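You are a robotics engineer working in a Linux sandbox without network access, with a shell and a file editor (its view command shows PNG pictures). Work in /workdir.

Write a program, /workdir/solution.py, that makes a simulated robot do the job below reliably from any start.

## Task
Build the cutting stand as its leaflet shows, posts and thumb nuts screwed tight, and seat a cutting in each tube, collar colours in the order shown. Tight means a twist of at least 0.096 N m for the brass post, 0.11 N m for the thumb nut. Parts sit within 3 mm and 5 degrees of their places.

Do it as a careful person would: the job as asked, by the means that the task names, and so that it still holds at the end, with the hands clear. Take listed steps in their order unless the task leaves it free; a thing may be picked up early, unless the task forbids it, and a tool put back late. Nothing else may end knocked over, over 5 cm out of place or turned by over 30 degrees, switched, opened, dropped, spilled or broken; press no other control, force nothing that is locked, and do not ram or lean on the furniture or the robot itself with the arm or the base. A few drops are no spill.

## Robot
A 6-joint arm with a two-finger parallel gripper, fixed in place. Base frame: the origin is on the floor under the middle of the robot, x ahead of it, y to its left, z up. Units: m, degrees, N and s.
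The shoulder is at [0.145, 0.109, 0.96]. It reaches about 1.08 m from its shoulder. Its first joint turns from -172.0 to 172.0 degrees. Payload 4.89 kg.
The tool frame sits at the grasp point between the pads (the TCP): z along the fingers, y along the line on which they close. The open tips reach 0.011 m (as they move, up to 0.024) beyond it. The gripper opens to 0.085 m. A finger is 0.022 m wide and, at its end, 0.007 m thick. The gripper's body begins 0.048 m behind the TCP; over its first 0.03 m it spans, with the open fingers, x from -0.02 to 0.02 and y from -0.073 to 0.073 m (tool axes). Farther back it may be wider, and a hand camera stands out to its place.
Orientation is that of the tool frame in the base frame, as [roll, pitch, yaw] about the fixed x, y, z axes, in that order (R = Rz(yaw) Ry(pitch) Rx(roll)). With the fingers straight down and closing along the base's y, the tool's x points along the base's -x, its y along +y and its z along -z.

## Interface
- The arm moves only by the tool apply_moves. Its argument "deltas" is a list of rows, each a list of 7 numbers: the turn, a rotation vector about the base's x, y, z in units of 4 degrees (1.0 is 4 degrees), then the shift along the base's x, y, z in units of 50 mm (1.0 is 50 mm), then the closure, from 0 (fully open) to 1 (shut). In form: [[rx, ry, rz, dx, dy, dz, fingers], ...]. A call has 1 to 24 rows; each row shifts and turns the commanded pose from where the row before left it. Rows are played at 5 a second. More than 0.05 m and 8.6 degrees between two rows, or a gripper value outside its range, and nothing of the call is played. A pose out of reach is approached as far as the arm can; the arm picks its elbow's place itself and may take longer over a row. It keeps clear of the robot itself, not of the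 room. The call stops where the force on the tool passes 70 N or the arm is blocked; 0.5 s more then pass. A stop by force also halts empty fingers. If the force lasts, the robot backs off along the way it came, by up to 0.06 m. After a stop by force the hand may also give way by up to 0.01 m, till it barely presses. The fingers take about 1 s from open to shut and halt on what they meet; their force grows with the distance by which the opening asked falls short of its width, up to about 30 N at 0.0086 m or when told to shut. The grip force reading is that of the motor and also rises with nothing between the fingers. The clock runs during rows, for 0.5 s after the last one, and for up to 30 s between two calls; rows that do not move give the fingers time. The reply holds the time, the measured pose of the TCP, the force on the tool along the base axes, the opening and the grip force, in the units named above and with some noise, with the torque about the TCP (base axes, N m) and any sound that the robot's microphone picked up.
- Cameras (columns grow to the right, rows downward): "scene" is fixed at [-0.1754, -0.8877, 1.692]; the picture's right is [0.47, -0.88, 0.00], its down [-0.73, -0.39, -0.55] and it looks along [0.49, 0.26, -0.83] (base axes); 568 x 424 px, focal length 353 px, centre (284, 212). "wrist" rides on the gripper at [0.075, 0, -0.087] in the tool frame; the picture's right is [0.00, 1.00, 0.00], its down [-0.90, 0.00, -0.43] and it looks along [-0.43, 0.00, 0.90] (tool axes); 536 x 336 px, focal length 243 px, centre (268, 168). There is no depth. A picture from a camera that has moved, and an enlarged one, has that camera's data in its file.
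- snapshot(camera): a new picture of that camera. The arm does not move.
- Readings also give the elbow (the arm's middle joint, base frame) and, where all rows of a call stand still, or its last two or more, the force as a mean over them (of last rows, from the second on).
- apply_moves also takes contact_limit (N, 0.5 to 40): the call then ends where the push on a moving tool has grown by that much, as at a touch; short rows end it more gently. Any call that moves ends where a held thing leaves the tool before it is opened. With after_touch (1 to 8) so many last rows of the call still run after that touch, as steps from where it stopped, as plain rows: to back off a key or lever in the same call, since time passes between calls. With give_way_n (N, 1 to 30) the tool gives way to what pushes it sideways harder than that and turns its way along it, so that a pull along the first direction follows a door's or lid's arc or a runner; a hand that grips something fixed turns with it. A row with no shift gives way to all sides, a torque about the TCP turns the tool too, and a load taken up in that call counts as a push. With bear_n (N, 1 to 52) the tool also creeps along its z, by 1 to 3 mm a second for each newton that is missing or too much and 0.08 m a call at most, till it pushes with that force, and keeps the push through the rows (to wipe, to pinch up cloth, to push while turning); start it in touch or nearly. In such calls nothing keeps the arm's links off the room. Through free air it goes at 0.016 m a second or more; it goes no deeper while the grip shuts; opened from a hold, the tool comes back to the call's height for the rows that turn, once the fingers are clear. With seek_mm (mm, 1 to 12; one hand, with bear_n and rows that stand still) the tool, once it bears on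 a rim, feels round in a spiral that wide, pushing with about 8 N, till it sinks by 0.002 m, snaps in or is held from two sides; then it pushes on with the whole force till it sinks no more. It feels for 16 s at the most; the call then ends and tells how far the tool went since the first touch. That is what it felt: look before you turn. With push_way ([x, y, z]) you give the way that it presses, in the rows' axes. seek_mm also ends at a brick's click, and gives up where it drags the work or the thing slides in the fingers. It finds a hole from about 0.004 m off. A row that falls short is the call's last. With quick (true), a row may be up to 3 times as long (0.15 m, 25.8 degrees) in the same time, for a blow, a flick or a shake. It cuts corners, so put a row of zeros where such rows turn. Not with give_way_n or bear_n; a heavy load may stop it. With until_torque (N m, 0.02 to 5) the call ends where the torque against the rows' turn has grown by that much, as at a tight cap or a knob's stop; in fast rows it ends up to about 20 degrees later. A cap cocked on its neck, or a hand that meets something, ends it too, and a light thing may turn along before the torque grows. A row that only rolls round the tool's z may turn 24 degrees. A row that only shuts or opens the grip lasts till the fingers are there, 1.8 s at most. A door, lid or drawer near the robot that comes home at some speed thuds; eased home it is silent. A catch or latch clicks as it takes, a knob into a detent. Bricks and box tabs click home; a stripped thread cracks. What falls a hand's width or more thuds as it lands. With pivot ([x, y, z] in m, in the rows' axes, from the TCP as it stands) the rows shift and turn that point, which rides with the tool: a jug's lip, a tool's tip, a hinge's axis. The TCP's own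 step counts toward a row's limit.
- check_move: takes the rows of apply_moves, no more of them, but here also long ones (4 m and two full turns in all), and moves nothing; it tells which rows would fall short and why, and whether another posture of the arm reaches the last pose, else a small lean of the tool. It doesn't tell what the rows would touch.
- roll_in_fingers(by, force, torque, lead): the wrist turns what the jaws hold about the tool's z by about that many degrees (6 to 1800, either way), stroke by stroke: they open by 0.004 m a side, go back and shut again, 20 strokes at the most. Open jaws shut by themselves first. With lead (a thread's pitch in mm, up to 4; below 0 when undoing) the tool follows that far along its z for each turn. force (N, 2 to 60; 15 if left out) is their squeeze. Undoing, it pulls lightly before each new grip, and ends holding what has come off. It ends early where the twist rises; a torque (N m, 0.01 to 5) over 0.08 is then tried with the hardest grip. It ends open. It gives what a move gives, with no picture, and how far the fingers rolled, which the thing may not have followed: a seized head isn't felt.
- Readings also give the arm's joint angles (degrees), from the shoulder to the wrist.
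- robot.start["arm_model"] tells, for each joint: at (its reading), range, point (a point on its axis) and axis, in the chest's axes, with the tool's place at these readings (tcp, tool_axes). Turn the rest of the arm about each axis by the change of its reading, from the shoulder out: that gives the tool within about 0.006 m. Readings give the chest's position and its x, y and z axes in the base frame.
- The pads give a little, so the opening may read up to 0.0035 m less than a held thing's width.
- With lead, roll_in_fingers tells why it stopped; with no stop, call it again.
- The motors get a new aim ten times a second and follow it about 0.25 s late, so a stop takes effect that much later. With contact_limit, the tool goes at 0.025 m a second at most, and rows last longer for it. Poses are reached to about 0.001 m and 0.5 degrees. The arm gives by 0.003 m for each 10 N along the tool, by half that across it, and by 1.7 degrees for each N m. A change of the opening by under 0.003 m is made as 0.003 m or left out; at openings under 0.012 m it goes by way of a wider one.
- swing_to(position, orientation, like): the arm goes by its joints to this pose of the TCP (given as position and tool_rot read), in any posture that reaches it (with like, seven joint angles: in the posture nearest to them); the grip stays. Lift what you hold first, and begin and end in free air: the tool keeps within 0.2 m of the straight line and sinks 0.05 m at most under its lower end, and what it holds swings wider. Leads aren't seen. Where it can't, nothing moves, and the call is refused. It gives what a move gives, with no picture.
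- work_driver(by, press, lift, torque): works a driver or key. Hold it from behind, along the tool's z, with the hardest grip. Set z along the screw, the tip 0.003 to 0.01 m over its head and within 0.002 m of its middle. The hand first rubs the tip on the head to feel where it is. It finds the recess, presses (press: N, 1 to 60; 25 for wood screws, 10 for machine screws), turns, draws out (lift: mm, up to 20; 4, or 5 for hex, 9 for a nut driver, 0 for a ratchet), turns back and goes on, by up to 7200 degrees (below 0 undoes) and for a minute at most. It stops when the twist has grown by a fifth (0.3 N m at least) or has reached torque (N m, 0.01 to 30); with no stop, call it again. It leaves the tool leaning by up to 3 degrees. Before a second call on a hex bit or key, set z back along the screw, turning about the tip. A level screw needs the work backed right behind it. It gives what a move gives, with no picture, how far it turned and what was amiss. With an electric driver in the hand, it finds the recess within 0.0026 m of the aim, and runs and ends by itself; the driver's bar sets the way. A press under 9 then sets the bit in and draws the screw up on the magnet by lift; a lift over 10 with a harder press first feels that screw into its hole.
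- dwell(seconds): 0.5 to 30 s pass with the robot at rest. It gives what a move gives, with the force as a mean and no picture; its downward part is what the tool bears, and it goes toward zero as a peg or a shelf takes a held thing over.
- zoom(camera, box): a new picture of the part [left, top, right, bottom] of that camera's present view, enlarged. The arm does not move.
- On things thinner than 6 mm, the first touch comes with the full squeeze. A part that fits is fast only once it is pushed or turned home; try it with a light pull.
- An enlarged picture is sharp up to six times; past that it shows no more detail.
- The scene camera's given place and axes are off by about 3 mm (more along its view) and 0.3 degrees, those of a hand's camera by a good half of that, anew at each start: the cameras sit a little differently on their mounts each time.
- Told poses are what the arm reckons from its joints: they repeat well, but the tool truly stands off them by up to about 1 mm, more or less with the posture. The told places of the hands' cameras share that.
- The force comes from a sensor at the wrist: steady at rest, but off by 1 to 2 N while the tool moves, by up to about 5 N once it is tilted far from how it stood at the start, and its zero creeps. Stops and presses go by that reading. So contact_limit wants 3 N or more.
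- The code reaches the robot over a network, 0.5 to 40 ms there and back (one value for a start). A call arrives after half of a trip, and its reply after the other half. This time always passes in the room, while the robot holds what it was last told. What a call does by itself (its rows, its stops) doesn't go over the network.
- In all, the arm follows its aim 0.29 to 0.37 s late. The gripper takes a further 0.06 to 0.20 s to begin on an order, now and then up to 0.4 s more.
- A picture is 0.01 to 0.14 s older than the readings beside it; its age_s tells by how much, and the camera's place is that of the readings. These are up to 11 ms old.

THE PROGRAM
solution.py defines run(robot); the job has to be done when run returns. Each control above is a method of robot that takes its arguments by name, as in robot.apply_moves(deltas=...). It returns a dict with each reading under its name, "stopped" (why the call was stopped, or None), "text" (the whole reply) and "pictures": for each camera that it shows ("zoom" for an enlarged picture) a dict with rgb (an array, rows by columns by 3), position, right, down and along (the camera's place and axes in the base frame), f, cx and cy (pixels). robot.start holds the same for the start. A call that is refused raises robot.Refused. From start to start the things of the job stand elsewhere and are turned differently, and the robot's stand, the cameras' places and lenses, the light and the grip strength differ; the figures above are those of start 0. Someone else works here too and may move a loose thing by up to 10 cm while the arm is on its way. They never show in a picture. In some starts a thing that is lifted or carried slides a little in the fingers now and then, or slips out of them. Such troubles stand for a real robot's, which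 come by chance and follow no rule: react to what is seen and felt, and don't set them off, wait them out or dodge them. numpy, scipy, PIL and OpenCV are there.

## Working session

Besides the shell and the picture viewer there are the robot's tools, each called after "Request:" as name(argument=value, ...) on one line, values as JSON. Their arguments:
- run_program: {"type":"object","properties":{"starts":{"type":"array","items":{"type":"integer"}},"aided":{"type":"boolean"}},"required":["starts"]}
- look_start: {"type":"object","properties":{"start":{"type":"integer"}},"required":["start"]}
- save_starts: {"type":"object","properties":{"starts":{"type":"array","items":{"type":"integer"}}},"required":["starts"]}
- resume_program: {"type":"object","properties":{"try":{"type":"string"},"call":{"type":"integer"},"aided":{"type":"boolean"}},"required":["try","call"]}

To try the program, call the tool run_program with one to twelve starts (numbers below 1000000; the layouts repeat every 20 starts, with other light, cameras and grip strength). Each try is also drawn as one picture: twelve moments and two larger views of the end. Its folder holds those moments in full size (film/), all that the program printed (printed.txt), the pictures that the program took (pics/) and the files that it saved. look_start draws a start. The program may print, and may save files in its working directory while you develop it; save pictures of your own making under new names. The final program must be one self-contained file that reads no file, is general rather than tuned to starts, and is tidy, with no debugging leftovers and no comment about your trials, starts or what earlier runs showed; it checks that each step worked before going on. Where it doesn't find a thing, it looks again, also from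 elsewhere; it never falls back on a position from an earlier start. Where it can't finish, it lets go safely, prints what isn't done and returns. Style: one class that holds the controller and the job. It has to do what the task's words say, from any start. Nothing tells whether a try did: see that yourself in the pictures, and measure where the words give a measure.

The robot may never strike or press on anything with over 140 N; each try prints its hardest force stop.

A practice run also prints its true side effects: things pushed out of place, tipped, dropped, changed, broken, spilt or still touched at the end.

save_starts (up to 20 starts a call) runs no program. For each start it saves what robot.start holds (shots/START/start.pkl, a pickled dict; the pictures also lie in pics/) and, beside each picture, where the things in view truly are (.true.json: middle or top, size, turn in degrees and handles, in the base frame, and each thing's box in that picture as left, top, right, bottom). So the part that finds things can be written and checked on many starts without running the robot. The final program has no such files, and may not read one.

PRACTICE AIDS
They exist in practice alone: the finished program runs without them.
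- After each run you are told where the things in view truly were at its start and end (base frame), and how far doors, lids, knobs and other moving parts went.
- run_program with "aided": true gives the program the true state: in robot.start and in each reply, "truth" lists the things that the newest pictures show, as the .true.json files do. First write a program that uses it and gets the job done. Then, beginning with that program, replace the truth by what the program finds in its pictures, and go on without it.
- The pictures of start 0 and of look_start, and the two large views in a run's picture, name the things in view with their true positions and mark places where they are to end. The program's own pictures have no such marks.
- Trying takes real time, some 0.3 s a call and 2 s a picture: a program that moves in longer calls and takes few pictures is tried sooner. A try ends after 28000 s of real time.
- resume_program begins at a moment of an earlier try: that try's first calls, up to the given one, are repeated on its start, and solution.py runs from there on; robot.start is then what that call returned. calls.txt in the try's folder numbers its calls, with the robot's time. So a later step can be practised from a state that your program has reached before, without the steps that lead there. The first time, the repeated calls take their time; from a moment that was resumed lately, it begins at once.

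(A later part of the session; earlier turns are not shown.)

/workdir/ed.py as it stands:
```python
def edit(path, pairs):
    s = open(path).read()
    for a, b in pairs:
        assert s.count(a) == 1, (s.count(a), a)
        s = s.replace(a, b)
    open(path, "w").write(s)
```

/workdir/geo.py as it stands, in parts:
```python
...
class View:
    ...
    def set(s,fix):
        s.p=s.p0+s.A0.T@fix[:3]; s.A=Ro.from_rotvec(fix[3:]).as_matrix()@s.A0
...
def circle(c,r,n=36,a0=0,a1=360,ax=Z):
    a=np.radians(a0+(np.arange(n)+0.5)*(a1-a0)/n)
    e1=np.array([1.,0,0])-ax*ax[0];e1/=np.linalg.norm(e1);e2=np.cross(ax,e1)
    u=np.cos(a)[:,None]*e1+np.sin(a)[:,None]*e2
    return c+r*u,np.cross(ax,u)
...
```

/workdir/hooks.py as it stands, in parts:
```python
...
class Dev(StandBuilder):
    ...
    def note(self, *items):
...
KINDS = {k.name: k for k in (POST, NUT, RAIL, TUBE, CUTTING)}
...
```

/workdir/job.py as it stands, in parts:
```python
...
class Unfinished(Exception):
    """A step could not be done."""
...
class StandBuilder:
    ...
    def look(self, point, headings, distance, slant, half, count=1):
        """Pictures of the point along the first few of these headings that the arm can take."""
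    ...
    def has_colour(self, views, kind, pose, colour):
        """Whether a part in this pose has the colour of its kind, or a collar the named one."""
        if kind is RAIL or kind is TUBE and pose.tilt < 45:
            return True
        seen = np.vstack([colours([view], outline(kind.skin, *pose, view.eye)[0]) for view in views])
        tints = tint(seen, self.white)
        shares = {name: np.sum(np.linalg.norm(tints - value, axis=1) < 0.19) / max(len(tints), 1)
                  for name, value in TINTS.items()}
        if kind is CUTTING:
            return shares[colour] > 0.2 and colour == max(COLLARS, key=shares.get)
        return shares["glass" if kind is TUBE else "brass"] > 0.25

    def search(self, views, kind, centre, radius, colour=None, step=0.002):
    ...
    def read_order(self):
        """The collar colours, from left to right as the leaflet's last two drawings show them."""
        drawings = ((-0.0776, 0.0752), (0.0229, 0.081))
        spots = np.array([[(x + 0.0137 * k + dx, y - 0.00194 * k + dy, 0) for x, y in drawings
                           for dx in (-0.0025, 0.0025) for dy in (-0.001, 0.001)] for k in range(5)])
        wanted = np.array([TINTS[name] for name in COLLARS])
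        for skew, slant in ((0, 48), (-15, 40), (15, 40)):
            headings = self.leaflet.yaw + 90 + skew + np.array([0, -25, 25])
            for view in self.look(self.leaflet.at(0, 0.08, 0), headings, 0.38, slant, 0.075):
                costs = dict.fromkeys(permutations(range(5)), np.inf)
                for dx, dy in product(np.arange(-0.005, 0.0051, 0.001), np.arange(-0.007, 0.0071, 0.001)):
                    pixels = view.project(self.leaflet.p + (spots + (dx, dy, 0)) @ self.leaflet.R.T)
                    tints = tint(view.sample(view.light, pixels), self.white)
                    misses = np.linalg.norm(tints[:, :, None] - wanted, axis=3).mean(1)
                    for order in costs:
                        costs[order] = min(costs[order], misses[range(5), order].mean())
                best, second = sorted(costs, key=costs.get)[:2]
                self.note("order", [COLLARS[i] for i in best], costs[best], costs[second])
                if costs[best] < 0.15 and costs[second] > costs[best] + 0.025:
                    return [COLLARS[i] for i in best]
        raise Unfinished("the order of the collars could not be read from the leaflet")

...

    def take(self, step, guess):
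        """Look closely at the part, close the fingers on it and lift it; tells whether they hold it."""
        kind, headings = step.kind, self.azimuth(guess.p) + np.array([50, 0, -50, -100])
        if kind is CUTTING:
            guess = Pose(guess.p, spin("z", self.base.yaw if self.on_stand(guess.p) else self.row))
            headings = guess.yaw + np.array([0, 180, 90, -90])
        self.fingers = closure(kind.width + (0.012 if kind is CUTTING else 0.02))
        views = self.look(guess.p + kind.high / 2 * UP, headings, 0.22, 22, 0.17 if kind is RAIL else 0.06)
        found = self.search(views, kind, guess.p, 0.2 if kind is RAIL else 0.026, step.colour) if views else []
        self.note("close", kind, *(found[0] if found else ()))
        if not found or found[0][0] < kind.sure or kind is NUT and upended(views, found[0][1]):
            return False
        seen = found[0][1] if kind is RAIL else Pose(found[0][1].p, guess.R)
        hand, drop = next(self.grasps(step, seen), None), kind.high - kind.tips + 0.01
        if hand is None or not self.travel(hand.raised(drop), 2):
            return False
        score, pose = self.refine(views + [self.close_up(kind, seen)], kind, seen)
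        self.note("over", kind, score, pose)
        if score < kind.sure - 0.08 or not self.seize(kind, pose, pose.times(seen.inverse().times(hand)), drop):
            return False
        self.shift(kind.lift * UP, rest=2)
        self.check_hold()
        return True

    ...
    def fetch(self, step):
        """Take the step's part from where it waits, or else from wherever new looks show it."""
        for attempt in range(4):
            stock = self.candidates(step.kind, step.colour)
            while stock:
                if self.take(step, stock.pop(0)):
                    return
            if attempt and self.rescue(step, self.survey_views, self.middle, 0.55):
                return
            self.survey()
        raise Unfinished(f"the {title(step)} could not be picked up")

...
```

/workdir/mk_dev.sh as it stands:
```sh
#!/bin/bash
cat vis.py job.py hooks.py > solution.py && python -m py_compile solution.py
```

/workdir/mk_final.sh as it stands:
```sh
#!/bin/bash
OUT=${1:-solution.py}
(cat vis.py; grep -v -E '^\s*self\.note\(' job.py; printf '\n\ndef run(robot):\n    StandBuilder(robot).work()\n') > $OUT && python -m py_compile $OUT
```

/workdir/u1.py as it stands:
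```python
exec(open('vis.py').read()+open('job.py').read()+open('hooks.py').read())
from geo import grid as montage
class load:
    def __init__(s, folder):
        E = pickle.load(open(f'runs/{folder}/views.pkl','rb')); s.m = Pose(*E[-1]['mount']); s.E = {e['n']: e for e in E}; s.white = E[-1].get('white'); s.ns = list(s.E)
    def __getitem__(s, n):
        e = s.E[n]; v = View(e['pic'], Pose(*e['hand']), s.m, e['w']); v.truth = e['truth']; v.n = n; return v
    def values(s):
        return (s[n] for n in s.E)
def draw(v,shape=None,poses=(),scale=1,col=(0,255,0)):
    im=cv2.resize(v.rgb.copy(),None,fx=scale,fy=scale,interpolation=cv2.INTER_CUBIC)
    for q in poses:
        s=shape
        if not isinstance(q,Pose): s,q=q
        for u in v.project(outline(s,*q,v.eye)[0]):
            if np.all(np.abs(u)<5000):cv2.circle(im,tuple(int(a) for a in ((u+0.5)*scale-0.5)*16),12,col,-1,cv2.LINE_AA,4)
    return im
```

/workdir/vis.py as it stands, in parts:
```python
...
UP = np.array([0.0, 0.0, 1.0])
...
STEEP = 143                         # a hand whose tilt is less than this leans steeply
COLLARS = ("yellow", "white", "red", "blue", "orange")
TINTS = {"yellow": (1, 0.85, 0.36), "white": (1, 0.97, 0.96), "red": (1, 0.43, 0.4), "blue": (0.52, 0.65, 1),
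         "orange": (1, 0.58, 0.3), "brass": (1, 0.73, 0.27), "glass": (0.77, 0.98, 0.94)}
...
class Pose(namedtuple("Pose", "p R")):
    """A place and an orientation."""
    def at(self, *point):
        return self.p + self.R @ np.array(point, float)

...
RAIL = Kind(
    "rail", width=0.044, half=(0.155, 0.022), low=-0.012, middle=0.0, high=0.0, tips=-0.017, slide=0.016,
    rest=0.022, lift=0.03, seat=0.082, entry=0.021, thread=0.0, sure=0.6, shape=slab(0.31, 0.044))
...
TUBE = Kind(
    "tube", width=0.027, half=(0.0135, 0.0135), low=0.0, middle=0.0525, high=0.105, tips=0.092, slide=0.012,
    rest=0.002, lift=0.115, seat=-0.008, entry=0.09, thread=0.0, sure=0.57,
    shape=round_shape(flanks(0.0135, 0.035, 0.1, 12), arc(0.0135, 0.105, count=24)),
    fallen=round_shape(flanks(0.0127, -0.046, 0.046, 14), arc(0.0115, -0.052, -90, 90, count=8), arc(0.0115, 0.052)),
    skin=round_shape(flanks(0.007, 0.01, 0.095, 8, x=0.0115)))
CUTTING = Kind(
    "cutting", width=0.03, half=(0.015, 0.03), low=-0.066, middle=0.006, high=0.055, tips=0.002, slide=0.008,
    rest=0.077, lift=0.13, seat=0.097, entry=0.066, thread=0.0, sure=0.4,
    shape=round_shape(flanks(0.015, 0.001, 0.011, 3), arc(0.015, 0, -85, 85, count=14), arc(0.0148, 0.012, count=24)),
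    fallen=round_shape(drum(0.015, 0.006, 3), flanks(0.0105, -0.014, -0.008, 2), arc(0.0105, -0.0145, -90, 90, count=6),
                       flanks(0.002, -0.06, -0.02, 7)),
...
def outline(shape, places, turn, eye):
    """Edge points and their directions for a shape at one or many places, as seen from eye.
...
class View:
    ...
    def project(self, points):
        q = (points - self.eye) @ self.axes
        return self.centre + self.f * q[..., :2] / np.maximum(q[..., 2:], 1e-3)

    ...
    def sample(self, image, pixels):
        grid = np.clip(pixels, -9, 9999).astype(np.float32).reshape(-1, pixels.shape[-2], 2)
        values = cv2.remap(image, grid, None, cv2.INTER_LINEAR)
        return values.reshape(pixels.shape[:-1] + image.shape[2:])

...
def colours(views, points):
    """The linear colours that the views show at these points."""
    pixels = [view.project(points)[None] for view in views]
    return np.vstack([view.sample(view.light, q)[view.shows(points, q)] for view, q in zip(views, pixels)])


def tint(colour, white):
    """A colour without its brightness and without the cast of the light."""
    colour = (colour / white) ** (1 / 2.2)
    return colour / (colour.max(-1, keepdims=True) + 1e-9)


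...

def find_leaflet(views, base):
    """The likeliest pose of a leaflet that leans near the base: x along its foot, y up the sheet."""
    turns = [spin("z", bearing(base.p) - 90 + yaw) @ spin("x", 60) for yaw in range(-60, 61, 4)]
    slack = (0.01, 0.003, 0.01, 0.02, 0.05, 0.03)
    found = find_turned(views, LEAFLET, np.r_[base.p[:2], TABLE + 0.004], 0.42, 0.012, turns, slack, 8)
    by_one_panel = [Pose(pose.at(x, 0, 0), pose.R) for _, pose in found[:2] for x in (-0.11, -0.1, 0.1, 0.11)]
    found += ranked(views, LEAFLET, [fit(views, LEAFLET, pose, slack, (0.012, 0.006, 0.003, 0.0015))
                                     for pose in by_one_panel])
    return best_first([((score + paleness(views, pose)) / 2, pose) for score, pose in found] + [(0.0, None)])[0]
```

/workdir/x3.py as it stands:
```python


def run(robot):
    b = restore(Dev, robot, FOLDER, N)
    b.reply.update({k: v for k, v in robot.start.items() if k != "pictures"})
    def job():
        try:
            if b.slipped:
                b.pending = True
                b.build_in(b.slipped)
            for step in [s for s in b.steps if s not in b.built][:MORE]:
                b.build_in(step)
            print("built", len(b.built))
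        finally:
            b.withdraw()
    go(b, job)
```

```bash
cd /workdir && cat > e.py <<'EOF'
from ed import edit
edit('job.py', [
('''        tints = tint(seen, self.white)
        shares = {name: np.sum(np.linalg.norm(tints - value, axis=1) < 0.19) / max(len(tints), 1)
                  for name, value in TINTS.items()}
        if kind is CUTTING:
            return shares[colour] > 0.2 and colour == max(COLLARS, key=shares.get)
        return shares["glass" if kind is TUBE else "brass"] > 0.25
''', '''        names = COLLARS if kind is CUTTING else ["glass" if kind is TUBE else "brass"]
        misses = np.linalg.norm(tint(seen, self.white)[:, None] - [TINTS[name] for name in names], axis=2)
        votes = np.bincount(misses.argmin(1)[misses.min(1) < 0.19], minlength=len(names))
        if kind is CUTTING:
            return votes.max() > 0.2 * len(seen) and colour == COLLARS[votes.argmax()]
        return votes[0] > 0.25 * len(seen)
''')])
EOF
python e.py; for a in "034_start154 178,184" "034_start158 143,150" "037_start145 146,156"; do set -- $a; echo == $1; sed -n ${2}p runs/$1/log.txt | cut -c1-170; done; grep -c "close .* *$" runs/040_start212/log.txt; grep -E "close (post|tube|thumb nut|rail) *$" runs/0{34,37,40}_start*/log.txt
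```

```text
== 034_start154
386 1083.2 placed cutting 0.660 [ 0.4621 -0.6789  0.869 ] yaw -2.4 tilt 0.0 ERR [ 0.1  1.1 -0. ] tyaw 171.0 ttilt 0 [-0.2 -0.3  0. ]
386 STATE 14 
388 1086.1 close cutting
400 1102.1 stock ('cutting', 'orange') [array([ 0.6432, -0.3781,  0.849 ])]
402 1110.2 close cutting 0.493 [ 0.641  -0.3768  0.849 ] yaw 0.0 tilt 0.0 ERR [-5.   0.2  2. ] tyaw -46.0 ttilt 0
404 1113.9 over cutting 0.618 [ 0.6431 -0.3793  0.849 ] yaw -45.7 tilt 0.0 ERR [-2.9 -2.3  2. ] tyaw -46.0 ttilt 0
409 1121.6 grip cutting 0.021 9.600 [-0.9, 0.7, 4.0]
== 034_start158
315 1036.8 lowered cutting 0 [-0.0002  0.0004  0.0005] [-0.3, 1.4, 1.7] True
318 1039.6 placed cutting 0.669 [ 0.4256 -0.4889  0.8697] yaw -147.5 tilt 0.0 ERR [-0.4  0.1 -1.3] tyaw -147.0 ttilt 0 [0.1775 0.2327 0.    ]
318 STATE 11 
320 1042.2 close cutting
322 1044.0 close cutting 0.668 [ 0.4674 -0.1606  0.8497] yaw 0.0 tilt 0.0 ERR [-0.6 -0.6 -0.3] tyaw -43.0 ttilt 0
324 1047.9 over cutting 0.748 [ 0.4673 -0.1605  0.8497] yaw -42.7 tilt 0.0 ERR [-0.7 -0.5 -0.3] tyaw -43.0 ttilt 0
330 1056.9 grip cutting 0.021 7.000 [-0.7, 0.4, 1.1]
332 1058.8 held cutting 0.634 0.630 [ 0.3  0.  -0.6] -0.000 - [ 0.467  -0.1601  0.9802] yaw -42.6 tilt 0.0 ERR [ 1.5  0.  -0.2] tyaw -43.0 ttilt 0 w 0.0211
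== 037_start145
301 958.5 held cutting 0.522 0.531 [ 0.9 -0.1 -1.4] -0.000 - [ 0.1584 -0.6754  0.9581] yaw 179.4 tilt 0.1 ERR [0.6 0.3 0.9] tyaw 179.0 ttilt 0 w 0.0216
305 965.7 lowered cutting 0 [-0.0001 -0.0007  0.0004] [0.9, -0.4, 0.0] True
308 968.3 placed cutting 0.742 [ 0.1586 -0.6746  0.8696] yaw -0.7 tilt 0.0 ERR [ 0.6  0.4 -1.4] tyaw 179.0 ttilt 0 [-0.0163  0.2771  0.    ]
308 STATE 11 
310 971.1 close cutting
310 971.1 close cutting
312 972.8 close cutting 0.701 [ 0.3834 -0.2915  0.8496] yaw 0.0 tilt 0.0 ERR [-0.6 -1.5 -0.4] tyaw -42.0 ttilt 0
314 976.5 over cutting 0.778 [ 0.3836 -0.2915  0.8496] yaw -41.9 tilt 0.0 ERR [-0.4 -1.5 -0.4] tyaw -42.0 ttilt 0
320 985.2 grip cutting 0.022 6.800 [0.9, -1.1, 1.9]
322 987.0 held cutting 0.602 0.594 [ 0.3 -0.2 -0.8] 0.000 - [ 0.3833 -0.2908  0.9798] yaw -41.9 tilt 0.1 ERR [ 0.4 -0.7 -0.8] tyaw -42.0 ttilt 0 w 0.0216
324 991.8 stand 0.858 [ 0.2585 -0.6762  0.7726] yaw -1.1 tilt 0.0 ERR [ 0.5 -1.2  0.6] tyaw -1.0 ttilt 0
16
runs/034_start140/log.txt:126 429.1 close post
runs/034_start141/log.txt:152 628.2 close thumb nut
runs/034_start153/log.txt:294 1022.2 close tube
runs/040_start212/log.txt:180 826.5 close tube
runs/040_start213/log.txt:145 628.3 close thumb nut
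runs/040_start213/log.txt:267 959.1 close tube
```

```bash
cd /workdir && cat > w8.py <<'EOF'
import re, glob, numpy as np, collections
S = collections.defaultdict(list)
for d in sum((glob.glob(f'runs/{k}_start*') for k in ('025', '029', '034', '037', '040')), []):
    for l in open(d + '/log.txt'):
        m = re.match(r'\d+ \S+ (leaflet|base|plate|stand|(?:close|over|placed|held) (?:post|thumb nut|rail|tube|cutting)) (-?[\d.]+)', l)
        if m: S[m[1]].append((float(m[2]), d[5:8] + d[14:]))
        m = re.match(r"\d+ \S+ order \[.*\] ([\d.]+) ([\d.]+)", l)
        if m: S['order cost'].append((-float(m[1]), d[5:8] + d[14:])); S['order margin'].append((round(float(m[2]) - float(m[1]), 3), d[5:8] + d[14:]))
for k in sorted(S):
    v = sorted(S[k]); print(k, len(v), [a for a, _ in v[:6]], 'median', v[len(v)//2][0], 'max', v[-1][0], v[0][1])
print(sorted(round(a, 2) for a, _ in S['plate']))
EOF
python w8.py
cat > w9.py <<'EOF'
exec(open('u1.py').read())
import re, glob
R = {'post': [], 'thumb nut': []}
for d in sorted(sum((glob.glob(f'runs/{k}_start*') for k in ('025', '034', '037', '040')), [])):
    L = load(d[5:])
    for line in open(d + '/log.txt'):
        m = re.match(r'(\d+) \S+ (close|placed) (post|thumb nut) ([\d.]+) \[([^\]]+)\]', line)
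        if not m or int(m[1]) not in L.E or float(m[4]) < 0.4: continue
        v = L[int(m[1])]; p = np.array(m[5].split(), float)
        T = tint(colours([v], outline(KINDS[m[3]].skin, p, np.eye(3), v.eye)[0]), L.white)
        R[m[3]].append((round(float((np.linalg.norm(T - TINTS['brass'], axis=1) < 0.19).mean()), 2), m[2], d[5:], m[1], np.median(T, 0).round(2).tolist()))
for k, r in R.items(): print(k, len(r), sorted(r)[:5])
EOF
python w9.py
```

```text
base 165 [0.916, 0.93, 0.93, 0.931, 0.931, 0.932] median 0.948 max 0.967 037144
close cutting 228 [0.441, 0.444, 0.447, 0.449, 0.449, 0.449] median 0.585 max 0.74 029136
close post 112 [0.796, 0.799, 0.805, 0.808, 0.81, 0.811] median 0.853 max 0.927 040223
close rail 55 [0.809, 0.817, 0.818, 0.821, 0.825, 0.825] median 0.843 max 0.875 025125
close thumb nut 114 [0.632, 0.655, 0.664, 0.665, 0.667, 0.669] median 0.768 max 0.882 037151
close tube 251 [0.632, 0.661, 0.69, 0.697, 0.709, 0.71] median 0.791 max 0.863 025125
held cutting 679 [-0.218, -0.113, 0.118, 0.152, 0.156, 0.204] median 0.514 max 0.775 040223
held post 352 [-0.04, -0.008, 0.072, 0.077, 0.083, 0.086] median 0.822 max 0.969 037161
held rail 159 [0.203, 0.268, 0.665, 0.667, 0.667, 0.67] median 0.802 max 0.904 025123
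held thumb nut 365 [0.173, 0.271, 0.283, 0.312, 0.329, 0.347] median 0.764 max 0.946 029139
held tube 749 [0.405, 0.411, 0.418, 0.437, 0.438, 0.444] median 0.759 max 0.905 034153
leaflet 57 [0.594, 0.616, 0.618, 0.689, 0.719, 0.729] median 0.895 max 0.974 025120
order cost 58 [-0.37, -0.366, -0.361, -0.133, -0.122, -0.113] median -0.06 max -0.037 025120
order margin 58 [0.009, 0.009, 0.009, 0.026, 0.03, 0.035] median 0.045 max 0.052 025120
over cutting 228 [0.53, 0.539, 0.541, 0.553, 0.554, 0.555] median 0.707 max 0.827 025121
over post 112 [0.752, 0.762, 0.766, 0.77, 0.786, 0.787] median 0.824 max 0.874 034157
over rail 55 [0.802, 0.816, 0.823, 0.823, 0.828, 0.834] median 0.875 max 0.92 040219
over thumb nut 114 [-0.039, -0.039, -0.031, -0.001, 0.71, 0.734] median 0.843 max 0.898 025125
over tube 251 [0.559, 0.583, 0.6, 0.605, 0.61, 0.626] median 0.737 max 0.837 034142
placed cutting 506 [0.0, 0.0, 0.0, 0.0, 0.252, 0.282] median 0.677 max 0.885 029136
placed post 109 [0.751, 0.758, 0.761, 0.771, 0.774, 0.788] median 0.873 max 0.941 029137
placed rail 53 [0.785, 0.797, 0.8, 0.804, 0.81, 0.81] median 0.843 max 0.897 025128
placed thumb nut 117 [0.0, 0.0, -0.0, 0.0, 0.0, 0.0] median 0.765 max 0.922 029132
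placed tube 246 [0.016, 0.041, 0.157, 0.162, 0.235, 0.408] median 0.598 max 0.675 029132
plate 56 [0.3994183, 0.4173594, 0.4270847, 0.42870298, 0.43020937, 0.43544164] median 0.5381957 max 1.0 025131
stand 892 [0.706, 0.752, 0.753, 0.754, 0.758, 0.76] median 0.846 max 0.977 040219
[0.4, 0.42, 0.43, 0.43, 0.43, 0.44, 0.44, 0.44, 0.45, 0.46, 0.46, 0.47, 0.48, 0.48, 0.48, 0.48, 0.49, 0.49, 0.5, 0.5, 0.51, 0.51, 0.51, 0.52, 0.52, 0.53, 0.53, 0.53, 0.54, 0.54, 0.54, 0.55, 0.55, 0.55, 0.55, 0.55, 0.56, 0.56, 0.57, 0.57, 0.57, 0.59, 0.6, 0.98, 0.98, 0.98, 0.98, 0.99, 0.99, 0.99, 0.99, 1.0, 1.0, 1.0, 1.0, 1.0]
post 187 [(0.38, 'placed', '034_start154', '92', [1.0, 0.8100000023841858, 0.4699999988079071]), (0.5, 'placed', '025_start125', '93', [1.0, 0.8100000023841858, 0.44999998807907104]), (0.5, 'placed', '040_start223', '63', [1.0, 0.800000011920929, 0.4399999976158142]), (0.54, 'placed', '034_start141', '93', [1.0, 0.8100000023841858, 0.4399999976158142]), (0.58, 'placed', '025_start126', '90', [1.0, 0.7900000214576721, 0.36000001430511475])]
thumb nut 187 [(0.47, 'placed', '037_start145', '169', [1.0, 0.8399999737739563, 0.4099999964237213]), (0.47, 'placed', '040_start214', '169', [1.0, 0.7699999809265137, 0.3100000023841858]), (0.5, 'placed', '025_start125', '196', [1.0, 0.8100000023841858, 0.36000001430511475]), (0.56, 'placed', '025_start128', '146', [1.0, 0.8199999928474426, 0.36000001430511475]), (0.72, 'placed', '037_start146', '150', [1.0, 0.7699999809265137, 0.30000001192092896])]
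```

```bash
cd /workdir && grep -E " leaflet 0\.[5-7]| order .* 0\.(1|2|3)[0-9]+ 0" runs/0{25,29,34,37,40}_start*/log.txt | cut -c1-150; grep -E "over thumb nut -" runs/0{25,29,34,37,40}_start*/log.txt | cut -c1-150; grep -h " order " runs/0{29,34,37,40}_start*/log.txt | grep -o "\[.*\]" | sort | uniq -c
```

```text
runs/025_start120/log.txt:13 17.1 leaflet 0.594 [ 0.4645 -0.8293  0.7551] yaw -132.4 tilt 59.7 way 138
runs/025_start120/log.txt:13 17.1 leaflet 0.618 [ 0.5394 -0.7463  0.7562] yaw -131.8 tilt 59.9 way 139
runs/025_start120/log.txt:34 68.8 order ['orange', 'yellow', 'white', 'red', 'blue'] 0.366 0.375
runs/025_start120/log.txt:36 70.7 order ['orange', 'yellow', 'white', 'red', 'blue'] 0.370 0.379
runs/025_start120/log.txt:38 72.7 order ['orange', 'yellow', 'white', 'red', 'blue'] 0.361 0.370
runs/025_start121/log.txt:13 17.8 leaflet 0.689 [ 0.4898 -0.7613  0.7485] yaw -134.9 tilt 63.7 way 135
runs/025_start121/log.txt:35 68.7 order ['yellow', 'white', 'red', 'blue', 'orange'] 0.133 0.159
runs/025_start124/log.txt:11 14.6 leaflet 0.736 [ 0.4962 -0.8015  0.7557] yaw -133.7 tilt 60.5 way 137
runs/025_start126/log.txt:32 60.2 order ['yellow', 'white', 'red', 'blue', 'orange'] 0.107 0.145
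runs/025_start127/log.txt:13 16.9 leaflet 0.616 [ 0.5047 -0.7904  0.7573] yaw -133.6 tilt 59.9 way 136
runs/025_start129/log.txt:13 16.3 leaflet 0.719 [ 0.521  -0.7821  0.7585] yaw -135.3 tilt 59.4 way 135
runs/025_start130/log.txt:11 16.1 leaflet 0.749 [ 0.4037 -0.7495  0.7538] yaw -138.6 tilt 59.5 way 132
runs/034_start154/log.txt:34 69.2 order ['yellow', 'white', 'red', 'blue', 'orange'] 0.113 0.143
runs/034_start159/log.txt:34 71.7 order ['yellow', 'white', 'red', 'blue', 'orange'] 0.122 0.157
runs/040_start213/log.txt:13 17.4 leaflet 0.729 [ 0.4929 -0.8006  0.7553] yaw -136.5 tilt 60.5 way 134
runs/025_start125/log.txt:119 419.9 over thumb nut -0.039 [-0.0227 -0.7928  0.7737] yaw 0.0 tilt 0.0 ERR [-22.7 -68.8  -0.3] tyaw -135.0 ttilt 0
runs/025_start129/log.txt:177 707.9 over thumb nut -0.001 [ 0.2191 -0.8217  0.7743] yaw 0.0 tilt 0.0 ERR [ 53.1 -46.7   0.3] tyaw -134.0 ttilt 0
runs/034_start141/log.txt:121 431.7 over thumb nut -0.031 [ 0.0836 -0.7579  0.7739] yaw 0.0 tilt 0.0 ERR [75.6 26.1 -0.1] tyaw -138.0 ttilt 0
runs/037_start160/log.txt:115 416.5 over thumb nut -0.039 [ 0.0694 -0.8259  0.7734] yaw 0.0 tilt 0.0 ERR [-63.6  63.1  -0.6] tyaw -135.0 ttilt 0
     44 ['yellow', 'white', 'red', 'blue', 'orange']
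```

```bash
cd /workdir && cat > w10.py <<'EOF'
exec(open('u1.py').read())
import re, glob
drawings = ((-0.0776, 0.0752), (0.0229, 0.081))
spots = np.array([[(x + 0.0137 * k + dx, y - 0.00194 * k + dy, 0) for x, y in drawings for dx in (-0.0025, 0.0025) for dy in (-0.001, 0.001)] for k in range(5)])
wanted = np.array([TINTS[name] for name in COLLARS]); ims = []
for d in sorted(sum((glob.glob(f'runs/{k}_start*') for k in ('034', '037', '040')), [])):
    f = d[5:]; m = next(m for l in open(d + '/log.txt') if (m := re.match(r'(\d+) \S+ order .* ([\d.]+) ([\d.]+)', l)))
    if float(m[2]) < 0.075: continue
    L = load(f); S = pickle.load(open(d + '/states.pkl', 'rb')); lf = Pose(*S[min(S)]['leaflet']); v = L[int(m[1])]; best = []
    for dx, dy in product(np.arange(-0.012, 0.0121, 0.001), np.arange(-0.014, 0.0141, 0.001)):
        px = v.project(lf.p + (spots + (dx, dy, 0)) @ lf.R.T); t = tint(v.sample(v.light, px), L.white)
        e = np.linalg.norm(t - wanted[:, None], axis=2); best.append((e.mean(), dx, dy, e[:, :4].mean(), e[:, 4:].mean()))
    c, dx, dy, a, b_ = min(best); print(f, m[2], m[3], 'wide', round(float(c), 3), round(dx * 1000), round(dy * 1000), 'each', round(float(a), 3), round(float(b_), 3), 'tilt', round(lf.tilt, 1), 'z', lf.p[2].round(4))
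    im = cv2.resize(v.rgb, None, fx=2, fy=2, interpolation=cv2.INTER_CUBIC)
    P = (v.project(lf.p + (spots + (dx, dy, 0)) @ lf.R.T).reshape(-1, 2) + 0.5) * 2
    for u in P: cv2.circle(im, tuple(int(a) for a in u), 1, (0, 255, 0), -1)
    x, y = P.mean(0).astype(int); ims.append(cv2.getRectSubPix(im, (760, 170), (float(x), float(y))))
cv2.imwrite('t.png', np.vstack(ims[:6])[..., ::-1])
EOF
python w10.py
```

```text
034_start154 0.113 0.143 wide 0.091 0 9 each 0.071 0.111 tilt 65.3 z 0.7509
034_start159 0.122 0.157 wide 0.122 -3 6 each 0.167 0.077 tilt 60.6 z 0.7501
037_start145 0.079 0.123 wide 0.079 2 4 each 0.098 0.061 tilt 59.3 z 0.7526
037_start149 0.084 0.127 wide 0.084 -2 6 each 0.086 0.082 tilt 59.7 z 0.7528
037_start151 0.085 0.120 wide 0.073 -1 8 each 0.075 0.071 tilt 60.8 z 0.7498
040_start216 0.086 0.128 wide 0.086 0 5 each 0.086 0.087 tilt 61.5 z 0.752
040_start223 0.078 0.122 wide 0.078 1 5 each 0.079 0.076 tilt 60.1 z 0.7531
```

View /workdir/t.png

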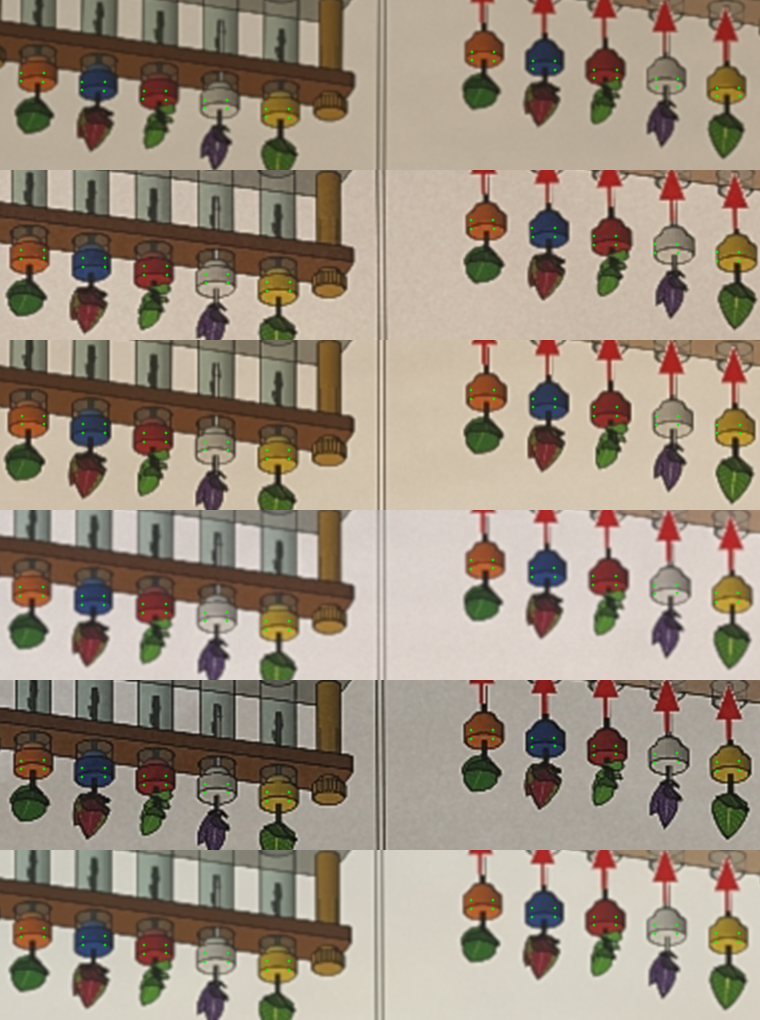

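```bash
cd /workdir && cat > e.py <<'EOF'
from ed import edit
s = open('job.py').read()
old = s[s.index('        drawings = ((-0.0776'):s.index('        raise Unfinished("the order of the collars')]
new = '''        orders = list(permutations(COLLARS))
        for skew, slant in ((0, 48), (-15, 40), (15, 40)):
            headings = self.leaflet.yaw + 90 + skew + np.array([0, -25, 25])
            for view in self.look(self.leaflet.at(0, 0.08, 0), headings, 0.38, slant, 0.075):
                costs = np.mean([order_costs(view, self.white, self.leaflet, first, orders) for first in DRAWINGS], 0)
                best, second = np.argsort(costs)[:2]
                self.note("order", list(orders[best]), costs[best], costs[second])
                if costs[best] < 0.15 and costs[second] > costs[best] + 0.02:
                    return orders[best]
'''
edit('job.py', [(old, new)])
edit('vis.py', [
('''COLLARS = ("yellow"''', '''DRAWINGS = ((-0.0776, 0.078, 0), (0.0229, 0.084, 0))    # where the leaflet draws the first collar of a row
COLLARS = ("yellow"'''),
('''def find_leaflet(views''', '''def order_costs(view, white, leaflet, first, orders):
    """How badly each order of colours suits the five collars that are drawn from about this point of the leaflet on."""
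    shifts = np.array(list(product(np.linspace(-0.006, 0.006, 13), np.linspace(-0.011, 0.011, 23), [0])))
    spots = np.array([[(0.0137 * k + dx, dy - 0.00194 * k, 0) for dx in (-0.0025, 0.0025) for dy in (-0.001, 0.001)]
                      for k in range(5)])
    pixels = view.project(leaflet.at(*first) + (shifts[:, None, None] + spots) @ leaflet.R.T)
    tints = tint(view.sample(view.light, pixels), white)
    misses = {name: np.linalg.norm(tints - TINTS[name], axis=3).mean(2) for name in COLLARS}
    return [np.mean([misses[name][:, k] for k, name in enumerate(order)], 0).min() for order in orders]


def find_leaflet(views''')])
EOF
python e.py; cat > w10.py <<'EOF'
exec(open('u1.py').read())
import re, glob
orders = list(permutations(COLLARS)); R = []
for d in sorted(sum((glob.glob(f'runs/{k}_start*') for k in ('025', '029', '034', '037', '040')), [])):
    f = d[5:]; m = next((m for l in open(d + '/log.txt') if (m := re.match(r'(\d+) \S+ order .* ([\d.]+) ([\d.]+)', l))), None)
    L = load(f); S = pickle.load(open(d + '/states.pkl', 'rb'))
    if not S or not m: print('skip', f); continue
    lf = Pose(*S[min(S)]['leaflet']); v = L[int(m[1])]
    c = np.mean([order_costs(v, L.white, lf, first, orders) for first in DRAWINGS], 0); a, b = np.argsort(c)[:2]
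    R.append((a, c[a], c[b] - c[a], float(m[2])))
R = np.array(R); print(len(R), 'orders', set(R[:, 0]), 'cost', np.sort(R[:, 1])[[0, len(R)//2, -3, -2, -1]].round(3), 'was', np.sort(R[:, 3])[-3:], 'margin', np.sort(R[:, 2])[[0, 1, 2, len(R)//2]].round(3))
EOF
python w10.py; sed -n 18,36p vis.py
```

```text
skip 025_start120
55 orders {np.float64(0.0)} cost [0.037 0.053 0.075 0.079 0.086] was [0.113 0.122 0.133] margin [0.041 0.042 0.042 0.047]
from scipy.spatial.transform import Rotation

UP = np.array([0.0, 0.0, 1.0])
DOWN = np.diag([-1.0, 1.0, -1.0])   # the hand with its fingers straight down
TABLE = 0.75                        # height of the table's top
CLEAR = TABLE + 0.185               # height above all parts, loose or built in
TIP = 0.024                         # from the TCP to the ends of the nearly shut fingers
PAD = 0.011                         # half a finger's width
STUDS = (-0.141, 0.141)             # along the base, from left to right
WELLS = (-0.1, -0.05, 0.0, 0.05, 0.1)
TIGHT = 0.135                       # N m that a post or nut has to resist
IN_PLACE = 0.0025                   # how far from its seat a part may be seen
SQUEEZE = 0.0185                    # the opening asked round a foam collar
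STEEP = 143                         # a hand whose tilt is less than this leans steeply
DRAWINGS = ((-0.0776, 0.078, 0), (0.0229, 0.084, 0))    # where the leaflet draws the first collar of a row
COLLARS = ("yellow", "white", "red", "blue", "orange")
TINTS = {"yellow": (1, 0.85, 0.36), "white": (1, 0.97, 0.96), "red": (1, 0.43, 0.4), "blue": (0.52, 0.65, 1),
         "orange": (1, 0.58, 0.3), "brass": (1, 0.73, 0.27), "glass": (0.77, 0.98, 0.94)}
```

```bash
cd /workdir && cat > e.py <<'EOF'
from ed import edit
edit('job.py', [
('''    def take(self, step, guess):
        """Look closely at the part, close the fingers on it and lift it; tells whether they hold it."""
''', '''    def take(self, step, guess, attempt=0):
        """Look closely at the part, in each attempt from another side, grip and lift it; tells whether it is held."""
'''),
('''        views = self.look(guess.p + kind.high / 2 * UP, headings, 0.22, 22, 0.17 if kind is RAIL else 0.06)
''', '''        views = self.look(guess.p + kind.high / 2 * UP, np.roll(headings, -attempt), 0.22, 22,
                          0.17 if kind is RAIL else 0.06)
'''),
('self.take(step, stock.pop(0))', 'self.take(step, stock.pop(0), attempt)')])
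edit('vis.py', [('''DRAWINGS = ((-0.0776, 0.078, 0), (0.0229, 0.084, 0))    # where the leaflet draws the first collar of a row
''', '''DRAWINGS = ((-0.0776, 0.078, 0),    # where the leaflet's last two drawings have their first collar
            (0.0229, 0.084, 0))
''')])
EOF
python e.py; grep -n "def take" hooks.py x2.py x3.py; ./mk_final.sh /tmp/f.py; python unused.py /tmp/f.py; awk 'length>120' /tmp/f.py; ./mk_dev.sh
```

```text
(no output)
```

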